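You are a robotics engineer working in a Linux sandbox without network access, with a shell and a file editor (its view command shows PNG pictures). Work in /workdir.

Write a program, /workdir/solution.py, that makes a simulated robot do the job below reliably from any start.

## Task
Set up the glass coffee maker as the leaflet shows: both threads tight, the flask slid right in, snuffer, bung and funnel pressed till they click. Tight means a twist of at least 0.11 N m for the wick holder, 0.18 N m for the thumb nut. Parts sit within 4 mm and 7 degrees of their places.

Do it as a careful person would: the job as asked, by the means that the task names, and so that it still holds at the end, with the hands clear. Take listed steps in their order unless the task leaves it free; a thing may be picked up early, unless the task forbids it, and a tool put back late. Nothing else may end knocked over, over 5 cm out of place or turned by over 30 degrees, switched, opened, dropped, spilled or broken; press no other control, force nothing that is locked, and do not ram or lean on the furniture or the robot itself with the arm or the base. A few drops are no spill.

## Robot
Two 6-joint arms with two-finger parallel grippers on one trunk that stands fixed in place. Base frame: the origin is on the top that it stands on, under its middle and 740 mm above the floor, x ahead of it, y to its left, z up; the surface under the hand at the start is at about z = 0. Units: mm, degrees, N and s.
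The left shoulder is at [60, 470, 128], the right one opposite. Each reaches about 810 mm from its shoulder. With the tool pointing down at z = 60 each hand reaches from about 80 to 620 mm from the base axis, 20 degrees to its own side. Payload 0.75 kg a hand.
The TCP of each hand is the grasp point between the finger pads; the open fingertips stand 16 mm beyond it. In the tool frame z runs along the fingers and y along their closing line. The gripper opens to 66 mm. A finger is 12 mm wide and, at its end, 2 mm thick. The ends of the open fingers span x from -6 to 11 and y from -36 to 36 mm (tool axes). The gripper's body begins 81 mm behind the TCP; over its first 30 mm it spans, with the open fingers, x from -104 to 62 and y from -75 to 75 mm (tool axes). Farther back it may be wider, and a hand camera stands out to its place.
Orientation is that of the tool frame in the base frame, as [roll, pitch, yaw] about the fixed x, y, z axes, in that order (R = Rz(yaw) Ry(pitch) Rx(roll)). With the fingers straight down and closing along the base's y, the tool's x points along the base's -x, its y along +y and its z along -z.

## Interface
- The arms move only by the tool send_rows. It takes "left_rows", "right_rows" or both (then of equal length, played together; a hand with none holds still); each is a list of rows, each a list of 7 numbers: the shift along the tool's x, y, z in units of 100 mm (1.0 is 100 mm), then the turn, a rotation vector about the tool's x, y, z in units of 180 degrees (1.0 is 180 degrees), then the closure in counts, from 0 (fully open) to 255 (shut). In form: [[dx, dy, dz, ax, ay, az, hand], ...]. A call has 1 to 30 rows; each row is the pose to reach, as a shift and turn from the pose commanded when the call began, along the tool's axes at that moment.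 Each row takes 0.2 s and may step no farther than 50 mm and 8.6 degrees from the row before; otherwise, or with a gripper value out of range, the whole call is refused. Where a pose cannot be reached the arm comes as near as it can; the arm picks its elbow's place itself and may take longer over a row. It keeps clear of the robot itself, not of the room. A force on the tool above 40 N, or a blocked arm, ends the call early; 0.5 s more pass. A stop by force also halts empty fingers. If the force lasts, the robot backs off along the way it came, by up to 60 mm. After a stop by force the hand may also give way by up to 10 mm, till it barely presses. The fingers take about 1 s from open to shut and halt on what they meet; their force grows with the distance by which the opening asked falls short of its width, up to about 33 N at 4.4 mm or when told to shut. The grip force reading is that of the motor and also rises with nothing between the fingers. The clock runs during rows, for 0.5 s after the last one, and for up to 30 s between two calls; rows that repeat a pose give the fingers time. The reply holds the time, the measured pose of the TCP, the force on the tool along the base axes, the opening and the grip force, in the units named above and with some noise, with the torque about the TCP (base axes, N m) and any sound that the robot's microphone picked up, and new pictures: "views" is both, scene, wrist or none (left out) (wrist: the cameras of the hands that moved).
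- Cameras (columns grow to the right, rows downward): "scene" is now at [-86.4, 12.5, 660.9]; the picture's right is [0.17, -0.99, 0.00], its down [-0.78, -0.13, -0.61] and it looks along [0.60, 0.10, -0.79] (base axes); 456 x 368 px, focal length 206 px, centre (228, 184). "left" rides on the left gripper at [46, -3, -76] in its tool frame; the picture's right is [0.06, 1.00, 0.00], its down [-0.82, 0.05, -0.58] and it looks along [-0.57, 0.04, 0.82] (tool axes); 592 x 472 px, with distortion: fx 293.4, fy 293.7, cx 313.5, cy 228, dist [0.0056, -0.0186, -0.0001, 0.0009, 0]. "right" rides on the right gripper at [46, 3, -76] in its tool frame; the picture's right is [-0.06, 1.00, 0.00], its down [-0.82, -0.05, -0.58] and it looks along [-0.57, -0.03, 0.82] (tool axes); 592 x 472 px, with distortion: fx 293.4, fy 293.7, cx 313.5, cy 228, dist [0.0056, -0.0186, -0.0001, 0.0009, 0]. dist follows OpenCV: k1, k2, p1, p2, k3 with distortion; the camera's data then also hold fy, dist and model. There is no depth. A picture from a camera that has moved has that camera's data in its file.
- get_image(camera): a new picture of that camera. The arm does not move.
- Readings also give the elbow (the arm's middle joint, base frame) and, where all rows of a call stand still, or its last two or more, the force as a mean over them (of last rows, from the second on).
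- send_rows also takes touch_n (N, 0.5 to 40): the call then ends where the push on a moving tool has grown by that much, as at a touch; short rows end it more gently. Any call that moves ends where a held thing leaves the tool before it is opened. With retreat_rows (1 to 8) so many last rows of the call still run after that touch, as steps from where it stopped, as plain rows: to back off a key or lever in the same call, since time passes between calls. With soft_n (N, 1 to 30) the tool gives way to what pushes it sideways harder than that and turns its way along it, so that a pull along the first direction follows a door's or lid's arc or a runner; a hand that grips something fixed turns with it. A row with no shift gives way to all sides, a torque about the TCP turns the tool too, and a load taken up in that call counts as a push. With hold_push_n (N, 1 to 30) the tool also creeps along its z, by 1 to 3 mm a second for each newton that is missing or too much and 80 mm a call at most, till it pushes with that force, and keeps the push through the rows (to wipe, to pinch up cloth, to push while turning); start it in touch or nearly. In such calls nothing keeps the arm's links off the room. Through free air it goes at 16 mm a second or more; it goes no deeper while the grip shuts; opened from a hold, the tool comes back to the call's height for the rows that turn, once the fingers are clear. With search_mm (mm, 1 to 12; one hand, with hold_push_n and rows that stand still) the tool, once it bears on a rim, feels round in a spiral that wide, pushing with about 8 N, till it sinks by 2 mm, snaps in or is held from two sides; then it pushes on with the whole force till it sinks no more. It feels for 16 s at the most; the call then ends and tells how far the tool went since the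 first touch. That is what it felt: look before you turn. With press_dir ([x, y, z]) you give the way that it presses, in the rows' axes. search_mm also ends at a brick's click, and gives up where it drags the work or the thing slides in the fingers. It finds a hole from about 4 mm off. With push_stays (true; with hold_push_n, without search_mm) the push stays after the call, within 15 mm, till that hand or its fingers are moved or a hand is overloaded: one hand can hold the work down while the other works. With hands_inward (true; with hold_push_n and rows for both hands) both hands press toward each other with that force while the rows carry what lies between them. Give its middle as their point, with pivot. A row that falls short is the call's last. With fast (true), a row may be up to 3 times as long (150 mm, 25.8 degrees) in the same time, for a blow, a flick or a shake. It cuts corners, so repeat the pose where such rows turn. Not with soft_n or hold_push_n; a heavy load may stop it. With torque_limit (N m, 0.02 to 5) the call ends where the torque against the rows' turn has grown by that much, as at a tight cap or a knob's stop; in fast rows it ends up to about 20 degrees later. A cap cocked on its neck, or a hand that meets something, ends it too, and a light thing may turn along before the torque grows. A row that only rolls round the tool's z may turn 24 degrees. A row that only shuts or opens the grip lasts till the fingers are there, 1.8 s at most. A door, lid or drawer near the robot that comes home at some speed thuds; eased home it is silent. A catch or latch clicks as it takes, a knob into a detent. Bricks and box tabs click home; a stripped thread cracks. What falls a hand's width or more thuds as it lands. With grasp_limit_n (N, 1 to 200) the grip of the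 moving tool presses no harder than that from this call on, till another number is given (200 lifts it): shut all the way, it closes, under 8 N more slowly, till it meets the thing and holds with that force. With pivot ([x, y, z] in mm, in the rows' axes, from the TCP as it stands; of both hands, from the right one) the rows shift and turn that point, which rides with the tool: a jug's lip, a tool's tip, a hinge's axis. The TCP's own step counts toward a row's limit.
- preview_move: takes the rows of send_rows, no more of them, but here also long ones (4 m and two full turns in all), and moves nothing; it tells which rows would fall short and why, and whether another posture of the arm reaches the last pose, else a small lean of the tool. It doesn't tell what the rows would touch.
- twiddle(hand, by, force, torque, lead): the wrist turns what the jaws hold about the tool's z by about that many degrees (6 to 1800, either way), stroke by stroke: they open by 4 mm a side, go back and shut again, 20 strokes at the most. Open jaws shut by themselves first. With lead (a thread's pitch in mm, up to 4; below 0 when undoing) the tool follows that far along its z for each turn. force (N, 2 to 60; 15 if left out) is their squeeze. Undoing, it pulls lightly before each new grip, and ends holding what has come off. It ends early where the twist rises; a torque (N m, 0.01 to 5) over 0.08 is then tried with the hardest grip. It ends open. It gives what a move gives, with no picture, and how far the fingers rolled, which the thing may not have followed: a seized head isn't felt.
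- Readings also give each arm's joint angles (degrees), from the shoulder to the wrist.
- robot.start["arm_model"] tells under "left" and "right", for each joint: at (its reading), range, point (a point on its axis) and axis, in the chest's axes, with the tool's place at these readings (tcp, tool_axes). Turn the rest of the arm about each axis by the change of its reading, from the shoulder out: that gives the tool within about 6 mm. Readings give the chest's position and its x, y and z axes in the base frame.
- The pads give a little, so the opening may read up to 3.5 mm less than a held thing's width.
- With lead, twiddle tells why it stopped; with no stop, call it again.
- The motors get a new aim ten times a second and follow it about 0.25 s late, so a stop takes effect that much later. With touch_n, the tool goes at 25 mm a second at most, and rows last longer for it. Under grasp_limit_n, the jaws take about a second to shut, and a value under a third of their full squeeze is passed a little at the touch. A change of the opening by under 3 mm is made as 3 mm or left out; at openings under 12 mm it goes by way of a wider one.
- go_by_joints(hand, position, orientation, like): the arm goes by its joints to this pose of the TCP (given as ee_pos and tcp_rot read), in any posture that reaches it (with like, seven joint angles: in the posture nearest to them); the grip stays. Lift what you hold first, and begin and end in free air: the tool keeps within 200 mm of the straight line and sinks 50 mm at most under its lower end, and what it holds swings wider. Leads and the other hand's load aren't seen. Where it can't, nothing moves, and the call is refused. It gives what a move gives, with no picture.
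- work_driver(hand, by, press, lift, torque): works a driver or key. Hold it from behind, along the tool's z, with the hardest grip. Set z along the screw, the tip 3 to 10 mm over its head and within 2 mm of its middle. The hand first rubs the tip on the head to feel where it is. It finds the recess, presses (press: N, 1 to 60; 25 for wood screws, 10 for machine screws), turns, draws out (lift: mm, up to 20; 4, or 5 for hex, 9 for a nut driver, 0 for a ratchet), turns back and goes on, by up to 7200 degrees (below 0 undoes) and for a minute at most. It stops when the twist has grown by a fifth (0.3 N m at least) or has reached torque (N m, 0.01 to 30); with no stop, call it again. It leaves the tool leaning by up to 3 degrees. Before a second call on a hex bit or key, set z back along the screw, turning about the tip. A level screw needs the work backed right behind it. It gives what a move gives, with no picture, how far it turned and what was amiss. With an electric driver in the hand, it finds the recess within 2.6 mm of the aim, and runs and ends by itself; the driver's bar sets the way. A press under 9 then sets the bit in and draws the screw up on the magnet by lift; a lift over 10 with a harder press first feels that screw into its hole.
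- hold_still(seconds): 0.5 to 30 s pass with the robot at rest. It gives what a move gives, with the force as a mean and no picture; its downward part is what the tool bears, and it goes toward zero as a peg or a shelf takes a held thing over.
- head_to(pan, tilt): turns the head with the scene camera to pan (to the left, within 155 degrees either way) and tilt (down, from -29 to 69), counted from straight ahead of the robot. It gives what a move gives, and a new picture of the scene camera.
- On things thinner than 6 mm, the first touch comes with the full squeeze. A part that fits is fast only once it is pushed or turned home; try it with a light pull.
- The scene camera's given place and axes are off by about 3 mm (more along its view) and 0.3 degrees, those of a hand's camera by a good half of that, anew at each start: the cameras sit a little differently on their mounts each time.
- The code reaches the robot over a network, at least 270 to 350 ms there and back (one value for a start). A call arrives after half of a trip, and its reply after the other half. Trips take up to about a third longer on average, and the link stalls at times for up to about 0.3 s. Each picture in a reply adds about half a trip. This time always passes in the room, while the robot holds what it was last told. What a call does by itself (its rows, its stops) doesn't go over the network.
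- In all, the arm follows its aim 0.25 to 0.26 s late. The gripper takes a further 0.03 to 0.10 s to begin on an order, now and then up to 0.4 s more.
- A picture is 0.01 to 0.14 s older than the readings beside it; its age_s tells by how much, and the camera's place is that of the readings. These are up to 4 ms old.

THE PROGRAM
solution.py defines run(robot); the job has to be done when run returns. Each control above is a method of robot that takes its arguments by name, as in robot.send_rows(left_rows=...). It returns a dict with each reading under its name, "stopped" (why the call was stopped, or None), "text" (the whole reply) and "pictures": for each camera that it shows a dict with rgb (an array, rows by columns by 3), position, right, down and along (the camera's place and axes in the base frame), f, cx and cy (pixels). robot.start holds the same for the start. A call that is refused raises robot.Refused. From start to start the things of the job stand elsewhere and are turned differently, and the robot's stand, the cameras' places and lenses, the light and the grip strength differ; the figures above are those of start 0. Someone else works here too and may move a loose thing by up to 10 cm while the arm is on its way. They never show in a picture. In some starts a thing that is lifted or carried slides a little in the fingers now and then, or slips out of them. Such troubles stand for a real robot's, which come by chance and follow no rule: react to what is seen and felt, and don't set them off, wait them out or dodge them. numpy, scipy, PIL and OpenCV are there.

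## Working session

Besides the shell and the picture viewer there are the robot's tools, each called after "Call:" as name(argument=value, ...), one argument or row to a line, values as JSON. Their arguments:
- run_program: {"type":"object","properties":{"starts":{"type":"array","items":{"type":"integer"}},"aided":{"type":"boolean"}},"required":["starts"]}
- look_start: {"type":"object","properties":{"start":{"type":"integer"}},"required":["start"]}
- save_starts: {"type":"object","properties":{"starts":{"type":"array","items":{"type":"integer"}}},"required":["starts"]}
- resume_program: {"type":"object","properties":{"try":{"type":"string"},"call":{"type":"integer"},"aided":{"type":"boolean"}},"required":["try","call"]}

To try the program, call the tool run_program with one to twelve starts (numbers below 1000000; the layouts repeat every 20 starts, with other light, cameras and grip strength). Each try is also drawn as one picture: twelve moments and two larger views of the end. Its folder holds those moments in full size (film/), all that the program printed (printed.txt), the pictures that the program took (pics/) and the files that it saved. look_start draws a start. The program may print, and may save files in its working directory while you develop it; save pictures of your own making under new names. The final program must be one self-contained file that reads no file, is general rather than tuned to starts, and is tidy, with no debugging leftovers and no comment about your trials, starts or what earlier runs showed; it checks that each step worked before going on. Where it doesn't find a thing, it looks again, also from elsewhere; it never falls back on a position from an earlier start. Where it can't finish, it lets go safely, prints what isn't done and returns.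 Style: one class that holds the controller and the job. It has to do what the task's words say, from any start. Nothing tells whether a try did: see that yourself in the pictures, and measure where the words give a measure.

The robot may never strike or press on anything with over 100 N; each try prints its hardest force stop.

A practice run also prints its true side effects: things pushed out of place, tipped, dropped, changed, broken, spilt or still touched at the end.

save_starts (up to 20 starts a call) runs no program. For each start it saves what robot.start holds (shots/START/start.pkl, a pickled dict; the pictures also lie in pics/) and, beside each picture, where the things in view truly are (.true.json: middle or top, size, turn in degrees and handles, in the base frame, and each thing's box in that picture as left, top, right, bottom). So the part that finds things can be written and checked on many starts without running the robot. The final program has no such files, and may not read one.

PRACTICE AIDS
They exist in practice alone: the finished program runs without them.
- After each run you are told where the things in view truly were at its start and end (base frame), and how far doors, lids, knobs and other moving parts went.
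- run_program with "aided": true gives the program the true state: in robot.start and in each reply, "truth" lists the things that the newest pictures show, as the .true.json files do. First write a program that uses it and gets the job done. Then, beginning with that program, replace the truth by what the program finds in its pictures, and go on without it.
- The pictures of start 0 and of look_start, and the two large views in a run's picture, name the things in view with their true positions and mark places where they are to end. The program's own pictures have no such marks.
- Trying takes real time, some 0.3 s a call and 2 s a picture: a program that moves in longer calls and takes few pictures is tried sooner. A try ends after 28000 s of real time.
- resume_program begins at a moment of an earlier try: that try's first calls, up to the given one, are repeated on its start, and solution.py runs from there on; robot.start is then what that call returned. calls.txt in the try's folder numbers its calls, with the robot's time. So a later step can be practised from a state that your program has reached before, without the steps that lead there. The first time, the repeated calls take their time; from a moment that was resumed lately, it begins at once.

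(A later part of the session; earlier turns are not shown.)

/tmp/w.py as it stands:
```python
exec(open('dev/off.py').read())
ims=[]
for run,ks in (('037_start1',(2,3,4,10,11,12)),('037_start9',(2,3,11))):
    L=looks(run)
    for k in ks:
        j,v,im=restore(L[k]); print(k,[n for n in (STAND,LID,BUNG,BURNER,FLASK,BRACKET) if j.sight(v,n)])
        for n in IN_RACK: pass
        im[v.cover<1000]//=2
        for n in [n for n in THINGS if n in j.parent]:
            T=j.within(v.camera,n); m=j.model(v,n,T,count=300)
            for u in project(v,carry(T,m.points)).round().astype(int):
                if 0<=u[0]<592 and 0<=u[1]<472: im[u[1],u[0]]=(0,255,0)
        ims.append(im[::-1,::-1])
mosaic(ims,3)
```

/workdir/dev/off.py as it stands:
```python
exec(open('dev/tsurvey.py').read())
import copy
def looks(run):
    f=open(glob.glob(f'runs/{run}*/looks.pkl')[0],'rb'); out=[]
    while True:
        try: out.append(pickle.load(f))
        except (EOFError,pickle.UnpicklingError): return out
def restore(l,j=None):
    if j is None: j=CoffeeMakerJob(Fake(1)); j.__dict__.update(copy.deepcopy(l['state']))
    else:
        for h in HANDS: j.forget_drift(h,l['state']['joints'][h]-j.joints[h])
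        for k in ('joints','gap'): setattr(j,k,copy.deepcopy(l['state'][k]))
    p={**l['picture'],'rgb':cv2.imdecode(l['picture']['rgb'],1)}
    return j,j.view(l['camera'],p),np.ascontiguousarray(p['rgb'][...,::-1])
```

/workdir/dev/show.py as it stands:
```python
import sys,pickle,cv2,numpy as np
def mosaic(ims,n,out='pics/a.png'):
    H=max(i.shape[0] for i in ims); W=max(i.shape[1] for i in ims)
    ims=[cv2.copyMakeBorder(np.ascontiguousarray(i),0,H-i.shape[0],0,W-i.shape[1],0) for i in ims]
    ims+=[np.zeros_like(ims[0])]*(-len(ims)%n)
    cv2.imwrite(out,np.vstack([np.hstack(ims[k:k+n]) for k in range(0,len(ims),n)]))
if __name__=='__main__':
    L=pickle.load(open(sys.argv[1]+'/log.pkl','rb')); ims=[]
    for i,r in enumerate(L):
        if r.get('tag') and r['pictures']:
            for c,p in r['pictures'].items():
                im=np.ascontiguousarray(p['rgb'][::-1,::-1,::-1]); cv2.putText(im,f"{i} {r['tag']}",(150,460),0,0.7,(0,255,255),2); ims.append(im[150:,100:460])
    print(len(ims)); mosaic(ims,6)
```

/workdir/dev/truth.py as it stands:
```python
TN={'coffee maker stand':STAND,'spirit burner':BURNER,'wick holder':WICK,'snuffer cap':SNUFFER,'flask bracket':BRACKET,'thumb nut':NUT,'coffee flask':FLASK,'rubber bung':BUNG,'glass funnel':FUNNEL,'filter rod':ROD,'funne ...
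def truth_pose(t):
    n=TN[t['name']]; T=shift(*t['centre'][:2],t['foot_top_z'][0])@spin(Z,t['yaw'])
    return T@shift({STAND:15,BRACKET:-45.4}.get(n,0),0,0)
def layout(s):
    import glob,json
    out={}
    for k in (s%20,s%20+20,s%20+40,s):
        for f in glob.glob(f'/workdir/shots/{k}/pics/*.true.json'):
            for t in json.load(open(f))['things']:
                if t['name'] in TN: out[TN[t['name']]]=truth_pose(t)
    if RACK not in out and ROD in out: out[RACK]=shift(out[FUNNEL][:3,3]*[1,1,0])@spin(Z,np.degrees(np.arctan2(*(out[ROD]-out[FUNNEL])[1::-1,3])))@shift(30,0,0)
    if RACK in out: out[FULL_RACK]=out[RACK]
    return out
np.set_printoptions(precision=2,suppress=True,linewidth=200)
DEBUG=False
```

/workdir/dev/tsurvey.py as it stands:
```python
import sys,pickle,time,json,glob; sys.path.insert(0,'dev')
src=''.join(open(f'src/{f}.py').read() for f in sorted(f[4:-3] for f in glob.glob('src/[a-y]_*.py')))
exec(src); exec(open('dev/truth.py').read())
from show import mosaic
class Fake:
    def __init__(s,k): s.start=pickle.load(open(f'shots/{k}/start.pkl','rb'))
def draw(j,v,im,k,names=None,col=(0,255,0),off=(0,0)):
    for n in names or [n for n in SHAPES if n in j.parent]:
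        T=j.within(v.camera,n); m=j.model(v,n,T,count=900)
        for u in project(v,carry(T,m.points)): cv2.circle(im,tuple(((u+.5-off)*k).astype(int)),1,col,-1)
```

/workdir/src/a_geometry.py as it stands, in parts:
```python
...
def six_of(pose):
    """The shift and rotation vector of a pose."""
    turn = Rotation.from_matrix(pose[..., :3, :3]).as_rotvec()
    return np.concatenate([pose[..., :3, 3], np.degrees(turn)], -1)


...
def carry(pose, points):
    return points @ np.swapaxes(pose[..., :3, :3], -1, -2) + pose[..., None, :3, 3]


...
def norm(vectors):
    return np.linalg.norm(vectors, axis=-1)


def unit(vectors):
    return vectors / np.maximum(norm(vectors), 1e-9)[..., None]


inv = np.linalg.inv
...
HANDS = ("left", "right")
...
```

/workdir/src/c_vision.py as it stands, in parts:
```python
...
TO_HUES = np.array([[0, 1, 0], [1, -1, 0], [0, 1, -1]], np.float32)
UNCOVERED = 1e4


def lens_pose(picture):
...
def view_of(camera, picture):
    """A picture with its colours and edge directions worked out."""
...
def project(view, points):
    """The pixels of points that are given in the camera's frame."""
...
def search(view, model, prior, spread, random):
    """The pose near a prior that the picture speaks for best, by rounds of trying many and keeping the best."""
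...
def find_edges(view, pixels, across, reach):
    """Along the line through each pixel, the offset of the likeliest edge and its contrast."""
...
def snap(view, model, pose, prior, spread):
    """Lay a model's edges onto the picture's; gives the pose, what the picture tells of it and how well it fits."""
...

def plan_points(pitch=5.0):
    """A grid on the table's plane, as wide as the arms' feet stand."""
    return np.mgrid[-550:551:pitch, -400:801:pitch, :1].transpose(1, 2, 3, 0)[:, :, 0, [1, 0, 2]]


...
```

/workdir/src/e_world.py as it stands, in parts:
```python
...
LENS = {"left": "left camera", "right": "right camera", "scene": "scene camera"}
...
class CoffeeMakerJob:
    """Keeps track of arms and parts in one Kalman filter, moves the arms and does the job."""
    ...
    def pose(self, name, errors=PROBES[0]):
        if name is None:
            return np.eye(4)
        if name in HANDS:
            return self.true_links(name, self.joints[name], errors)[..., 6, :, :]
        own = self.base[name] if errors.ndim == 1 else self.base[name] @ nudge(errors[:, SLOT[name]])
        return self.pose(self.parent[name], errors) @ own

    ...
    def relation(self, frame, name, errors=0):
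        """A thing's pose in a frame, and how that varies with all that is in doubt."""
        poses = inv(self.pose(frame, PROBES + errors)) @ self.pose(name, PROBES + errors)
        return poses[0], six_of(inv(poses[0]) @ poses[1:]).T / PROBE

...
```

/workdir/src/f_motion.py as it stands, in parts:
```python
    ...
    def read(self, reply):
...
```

View /workdir/pics/a.png

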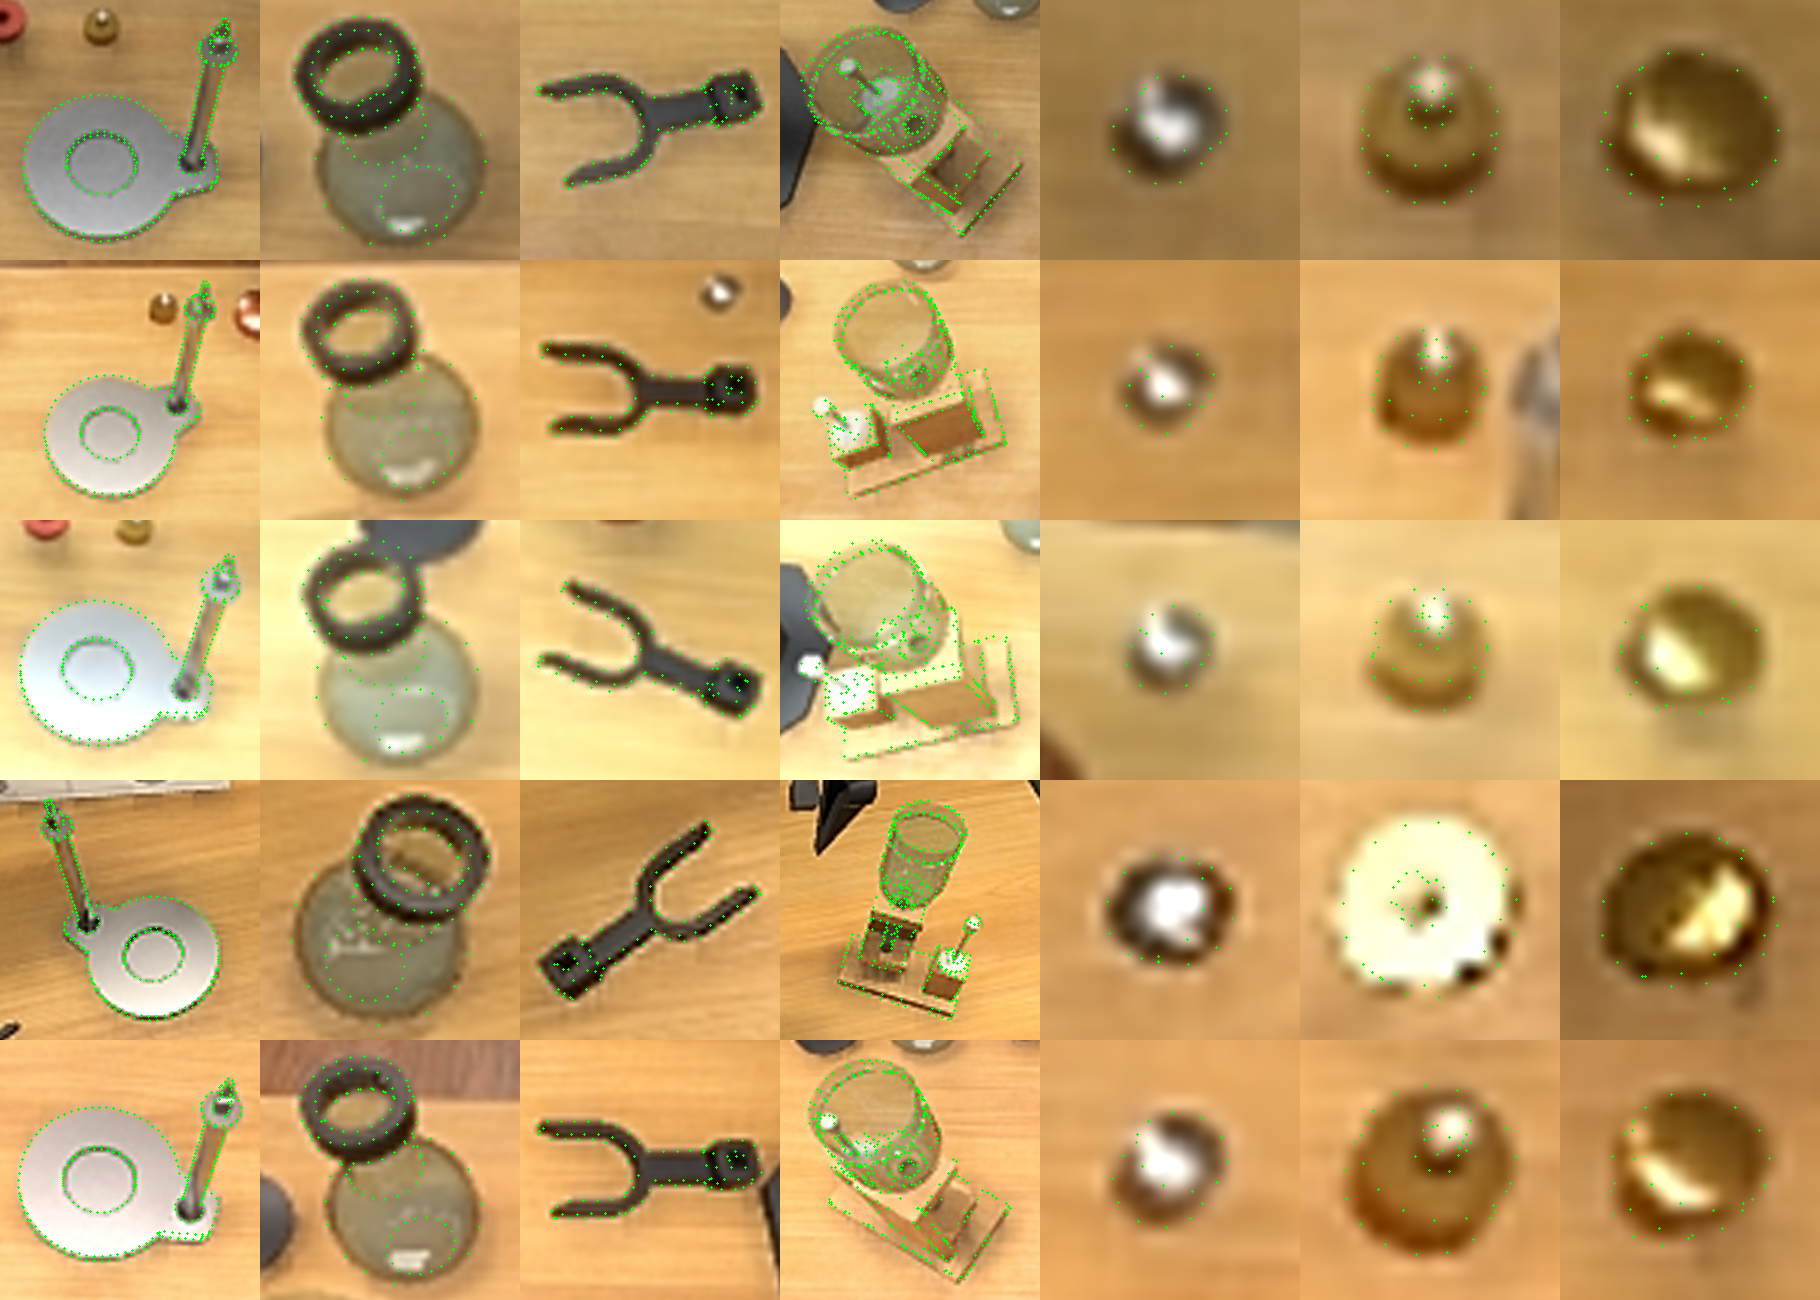

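```bash
cd /workdir; sed -i "s/f=open(glob.glob(f'runs\/{run}\*\/looks.pkl')\[0\],'rb')/f=open(f'runs\/{run}\/looks.pkl','rb')/" dev/off.py; python3 /tmp/w.py; head -3 runs/037_start17/printed.txt | cut -c1-700;  head -3 runs/037_start20/printed.txt | cut -c1-700
```

```text
2 ['stand', 'lid', 'flask']
3 ['stand', 'lid', 'bung', 'flask']
4 ['stand', 'lid', 'bung']
10 ['stand', 'bung', 'burner']
11 ['stand', 'burner', 'bracket']
12 ['burner', 'bracket']
2 ['stand']
3 ['stand', 'lid', 'flask']
11 ['burner']
pid 5098 1798356314.026627
  look 0 scene call 4 t10 wall 4
{'stand': 'err[-0.  -0.4 -1.2] tilt 0.0/0 yaw 0.3', 'bracket': 'err[-0.8 -0.7 -0. ] tilt 0.0/0 yaw -2.5', 'flask': 'err[-1.   0.4 -0.5] tilt 0.0/0', 'bung': 'err[-1.1  0.5  0. ] tilt 0.0/0', 'funnel': 'err[-1.   1.7 -0.5] tilt 0.0/0', 'filter rod': 'err[ 0.   0.5 -0.5] tilt 0.0/0', 'lid': 'err[-0.9  1.  -0. ] tilt 0.0/0', 'funnel holder': 'err[-3.8  3.1 -0. ] tilt 0.0/0 yaw 1.4'}
pid 5108 1798356314.1147056
  look 0 scene call 4 t10 wall 4
{'stand': 'err[-1.3 -2.1 -1.3] tilt 0.0/0 yaw -0.3', 'burner': 'err[-1.9 -1.1  0. ] tilt 0.0/0', 'bracket': 'err[-346.4    1.9    0. ] tilt 0.0/0 yaw -85.0', 'flask': 'err[-1.6 -2.5 -0.5] tilt 0.0/0', 'bung': 'err[-1.9 -2.1 -0. ] tilt 0.0/0', 'funnel': 'err[-5.4 -4.2 -0.5] tilt 0.0/0', 'filter rod': 'err[  40.1 -108.3   -0.5] tilt 0.0/0', 'lid': 'err[ 0.5 -3.6  0. ] tilt 0.0/0', 'funnel holder': 'err[ 15.5 -44.1   0. ] tilt 0.0/0 yaw -90.4'}
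```

View /workdir/pics/a.png

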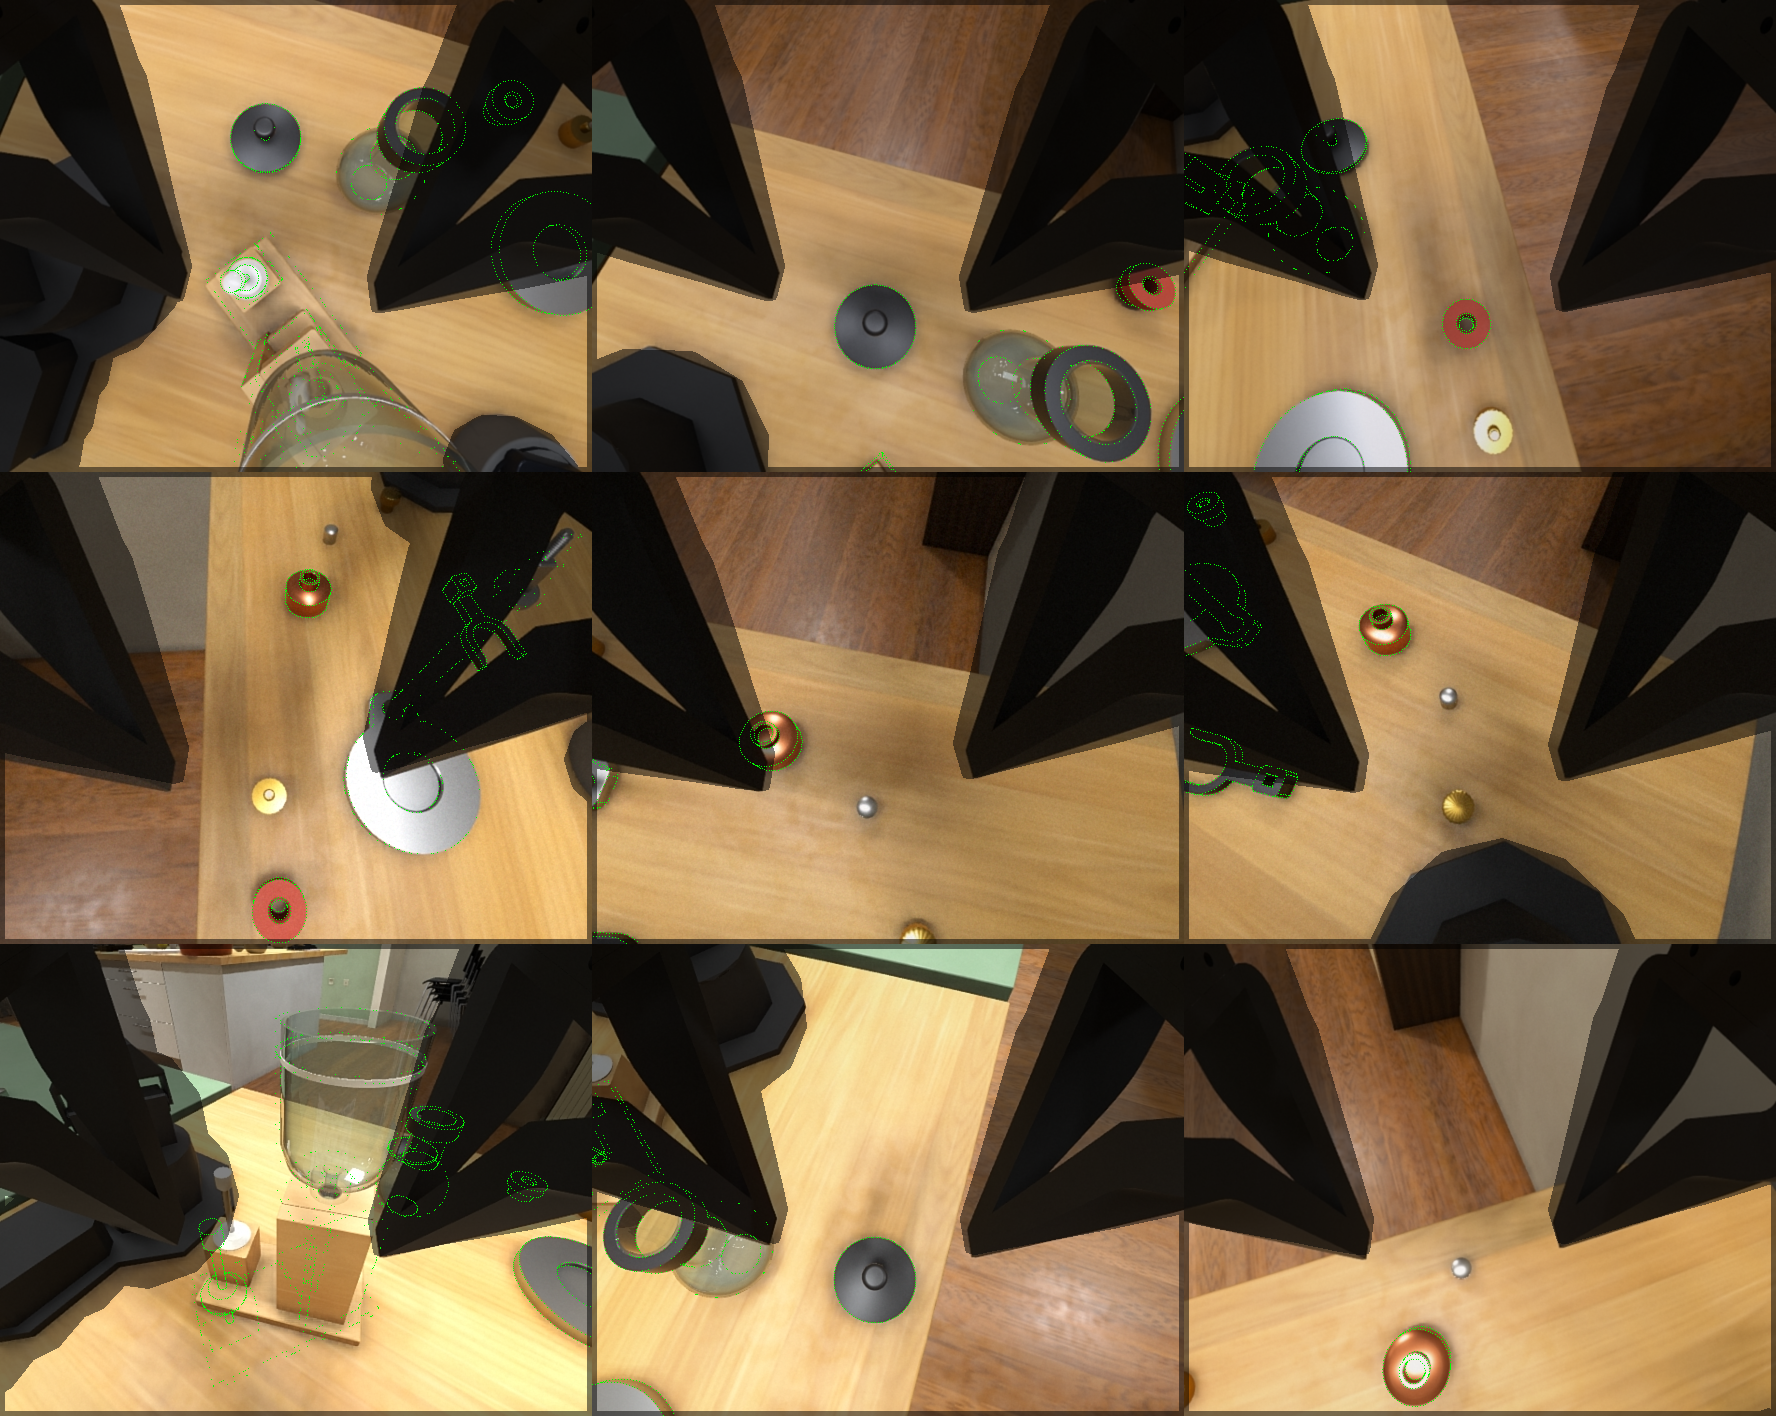

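```bash
cd /workdir; python3 - <<'EOF'
p='src/c_vision.py'; s=open(p).read()
s=s.replace('''def plan_points(''','''def fingertip_model(eye):
    """The outline of the open fingers' ends, as seen from a point."""
    starts, ways = np.moveaxis(np.array(FINGERTIP_LINES + [np.multiply(line, [1, -1, 1]) for line in FINGERTIP_LINES]), 1, 0)
    points = (starts + np.linspace(0.1, 0.9, 16)[:, None, None] * ways).reshape(-1, 3)
    return SimpleNamespace(points=points, normals=unit(np.cross(np.tile(ways, (16, 1)), points - eye)),
                           spots=np.zeros((0, 3)), paints=np.array([]))


def plan_points(''')
s=s.replace("UNCOVERED = 1e4\n","""UNCOVERED = 1e4
FINGERTIP_LINES = [((-6, 33, 16), (12, 0, 0)), ((-6, 33, 16), (-7.2, 0, -25)), ((6, 35, 16), (7.2, 6.5, -25))]
""")
open(p,'w').write(s)
EOF
cat > dev/t8.py <<'EOF'
exec(open('dev/tsurvey.py').read())
if len(sys.argv)>1: FINGERTIP_LINES=eval(sys.argv[1])
R={h:[] for h in HANDS}; M={h:[] for h in HANDS}; ims=[]; F=[]
for s in range(60):
    f=Fake(s); j=CoffeeMakerJob(f)
    for h in HANDS:
        v=view_of(LENS[h],f.start['pictures'][h]); prior,slope=j.relation(LENS[h],h); spread=slope@j.doubt@slope.T
        m=fingertip_model(inv(prior)[:3,3]); fit=snap(v,m,search(v,m,prior,spread,j.random),prior,spread)
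        P=carry(fit.pose,m.points); N=m.normals@fit.pose[:3,:3].T; off,c=find_edges(v,project(v,P),unit(N[:,:2]),4)
        mv=six_of(inv(prior)@fit.pose); F.append(fit.fit)
        R[h].append(np.where(c>.05,off*P[:,2]*norm(N[:,:2])/v.focal[0],np.nan)); M[h].append(mv)
        if s<3:
            im=f.start['pictures'][h]['rgb'][120:230,180:450,::-1]; im=cv2.resize((255*(im/255.)**.5).astype(np.uint8),None,fx=3,fy=3,interpolation=cv2.INTER_CUBIC)
            for u in project(v,P): cv2.circle(im,tuple(((u+.5-[180,120])*3).astype(int)),1,(0,255,0),-1)
            ims.append(im)
for h in HANDS:
    print(h,'mean',np.mean(M[h],0),'sd',np.std(M[h],0)); print(np.nanmedian(R[h],0).reshape(16,6)[::3].T)
print(np.percentile(F,[0,10,50,90])); mosaic(ims,2)
EOF
python3 dev/t8.py
```

```text
left mean [ 2.13 -0.42 -0.27 -0.02  0.12  0.04] sd [1.58 0.89 1.72 0.04 0.02 0.06]
[[-0.87 -0.01  0.02  0.02  0.01  0.01]
 [ 1.33 -0.03  0.05 -0.02 -0.21 -0.41]
 [ 0.35  0.23  0.09 -0.06 -0.21 -0.36]
 [ 0.69 -0.02 -0.03 -0.02 -0.01  0.  ]
 [-1.18  0.24 -0.01 -0.06 -0.1  -0.04]
 [-0.41 -0.29 -0.13  0.01  0.17  0.32]]
right mean [ 2.17  0.1   0.17  0.02  0.12 -0.04] sd [1.51 1.28 1.6  0.06 0.02 0.09]
[[-0.7   0.04  0.04  0.02  0.   -0.02]
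 [ 1.2  -0.2   0.02 -0.1   0.49  0.6 ]
 [ 0.42  0.29  0.15 -0.01 -0.15 -0.31]
 [ 0.84  0.01 -0.   -0.01 -0.02 -0.03]
 [-0.06 -0.13 -0.02 -0.14 -0.44 -0.72]
 [-0.38 -0.22 -0.07  0.08  0.22  0.39]]
[0.41 0.47 0.52 0.55]
```

View /workdir/pics/a.png

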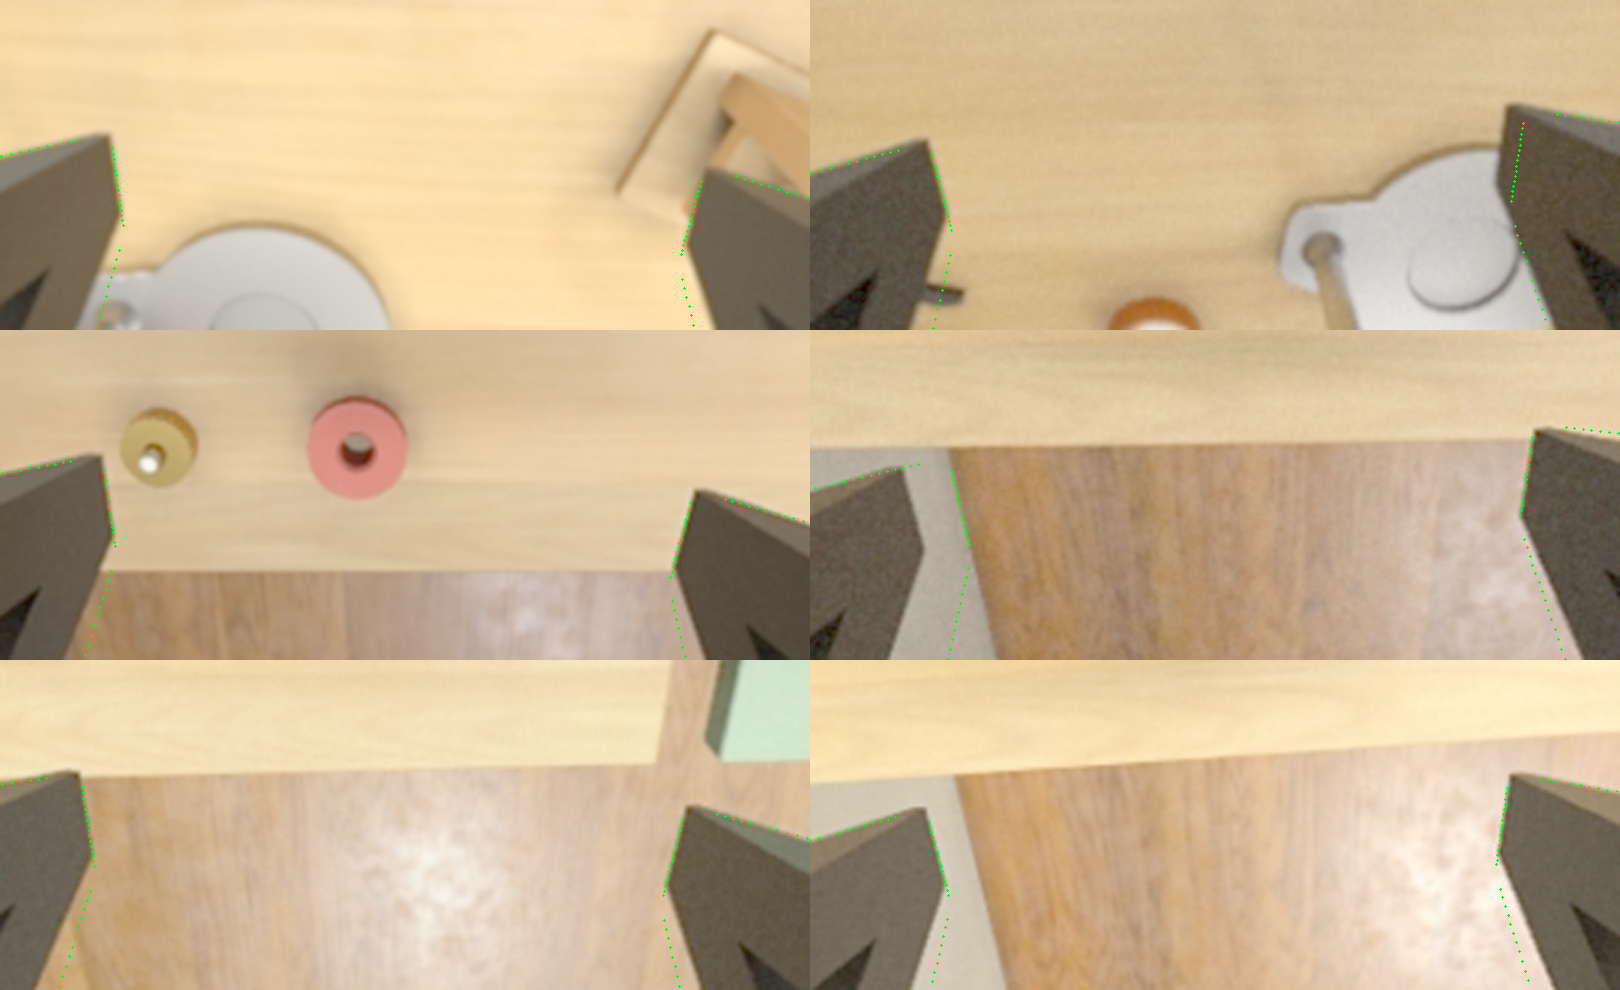

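```bash
cd /workdir; cat > /tmp/w.py <<'EOF'
exec(open('dev/tsurvey.py').read())
out=[]
for s in range(60):
    f=Fake(s); j=CoffeeMakerJob(f)
    for h in HANDS:
        p=f.start['pictures'][h]; v=view_of(LENS[h],p); C=j.base[LENS[h]]; g=v.sharp[...,0]
        dark=cv2.morphologyEx(np.uint8(g<42),cv2.MORPH_OPEN,np.ones((3,3)))
        for side in (1,-1):
            u0=project(v,carry(inv(C),np.array([[3,side*38,0.]])))[0].astype(int)
            n,lab=cv2.connectedComponents(dark); m=np.uint8(lab==lab[u0[1],u0[0]])
            if not dark[u0[1],u0[0]]: continue
            c=max(cv2.findContours(m,cv2.RETR_EXTERNAL,cv2.CHAIN_APPROX_NONE)[0],key=len)[:,0].astype(float)
            c=c[(c[:,1]<260)&(np.abs(c[:,0]-u0[0])<70)]
            if len(c)<50 or c[:,1].min()<120: continue
            top=c[(c@[-side*.6,-1]).argmax()]; low=c[(c@[-side,0.05]).argmax()]
            if not 18<low[1]-top[1]<36: continue
            segs=[c[(c[:,1]>top[1]+4)&(c[:,1]<low[1]-4)&(np.abs(c[:,0]-low[0])<12)],c[(c[:,1]>low[1]+4)&(c[:,1]<low[1]+45)&(np.abs(c[:,0]-low[0])<28)],c[(np.abs(c[:,0]-top[0])>8)&(np.abs(c[:,0]-top[0])<55)&(c[:,1]<top[1]+18)]]
            row=[]
            for k,sg in enumerate(segs):
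                if len(sg)<8: break
                d=np.linalg.svd(sg-sg.mean(0))[2]; off,con=find_edges(v,sg,np.tile(d[1],(len(sg),1)),3); sg=sg+off[:,None]*d[1]
                K=np.array([[v.focal[0],0,v.centre[0]],[0,v.focal[1],v.centre[1]],[0,0,1]])
                r=np.c_[cv2.undistortPoints(sg[:,None],K,np.array(v.bend))[:,0],np.ones(len(sg))]@C[:3,:3].T; nn=np.linalg.svd(r)[2][2]
                if np.abs(r@nn).max()>.004: break
                o=nn@C[:3,3]
                if k==0: row+=[side*(o-nn[0]*x-nn[2]*16)/nn[1] for x in(-5,5)]
                if k==1: row+=[(o-nn[1]*33*side-nn[2]*z)/nn[0] for z in(16,-4)]
                if k==2: row+=[(o-nn[1]*y*side-nn[2]*z)/nn[0] for y,z in((34,16),(39.2,-4))]
            if len(row)==6: out.append([h=='left',side]+row)
out=np.array(out)
for h in(0,1):
    for sd in(1,-1): o=out[(out[:,0]==h)&(out[:,1]==sd),2:]; print(h,sd,len(o),o.mean(0),o.std(0))
print(out[:,2:].mean(0))
EOF
python3 /tmp/w.py
```

```text
0 1 13 [33.29 33.39 -0.83 -3.97  8.31 10.6 ] [1.39 1.39 3.46 3.26 1.98 2.07]
0 -1 7 [33.05 33.11 -1.4  -5.04  8.03 10.42] [1.86 1.81 3.3  3.15 1.53 1.66]
1 1 22 [32.47 32.51 -2.18 -5.73  7.98 10.38] [1.17 1.18 2.72 2.57 1.72 1.84]
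1 -1 15 [33.42 33.5  -0.15 -3.45  8.68 10.96] [0.87 0.87 2.45 2.37 1.63 1.79]
[32.98 33.04 -1.24 -4.64  8.24 10.59]
```

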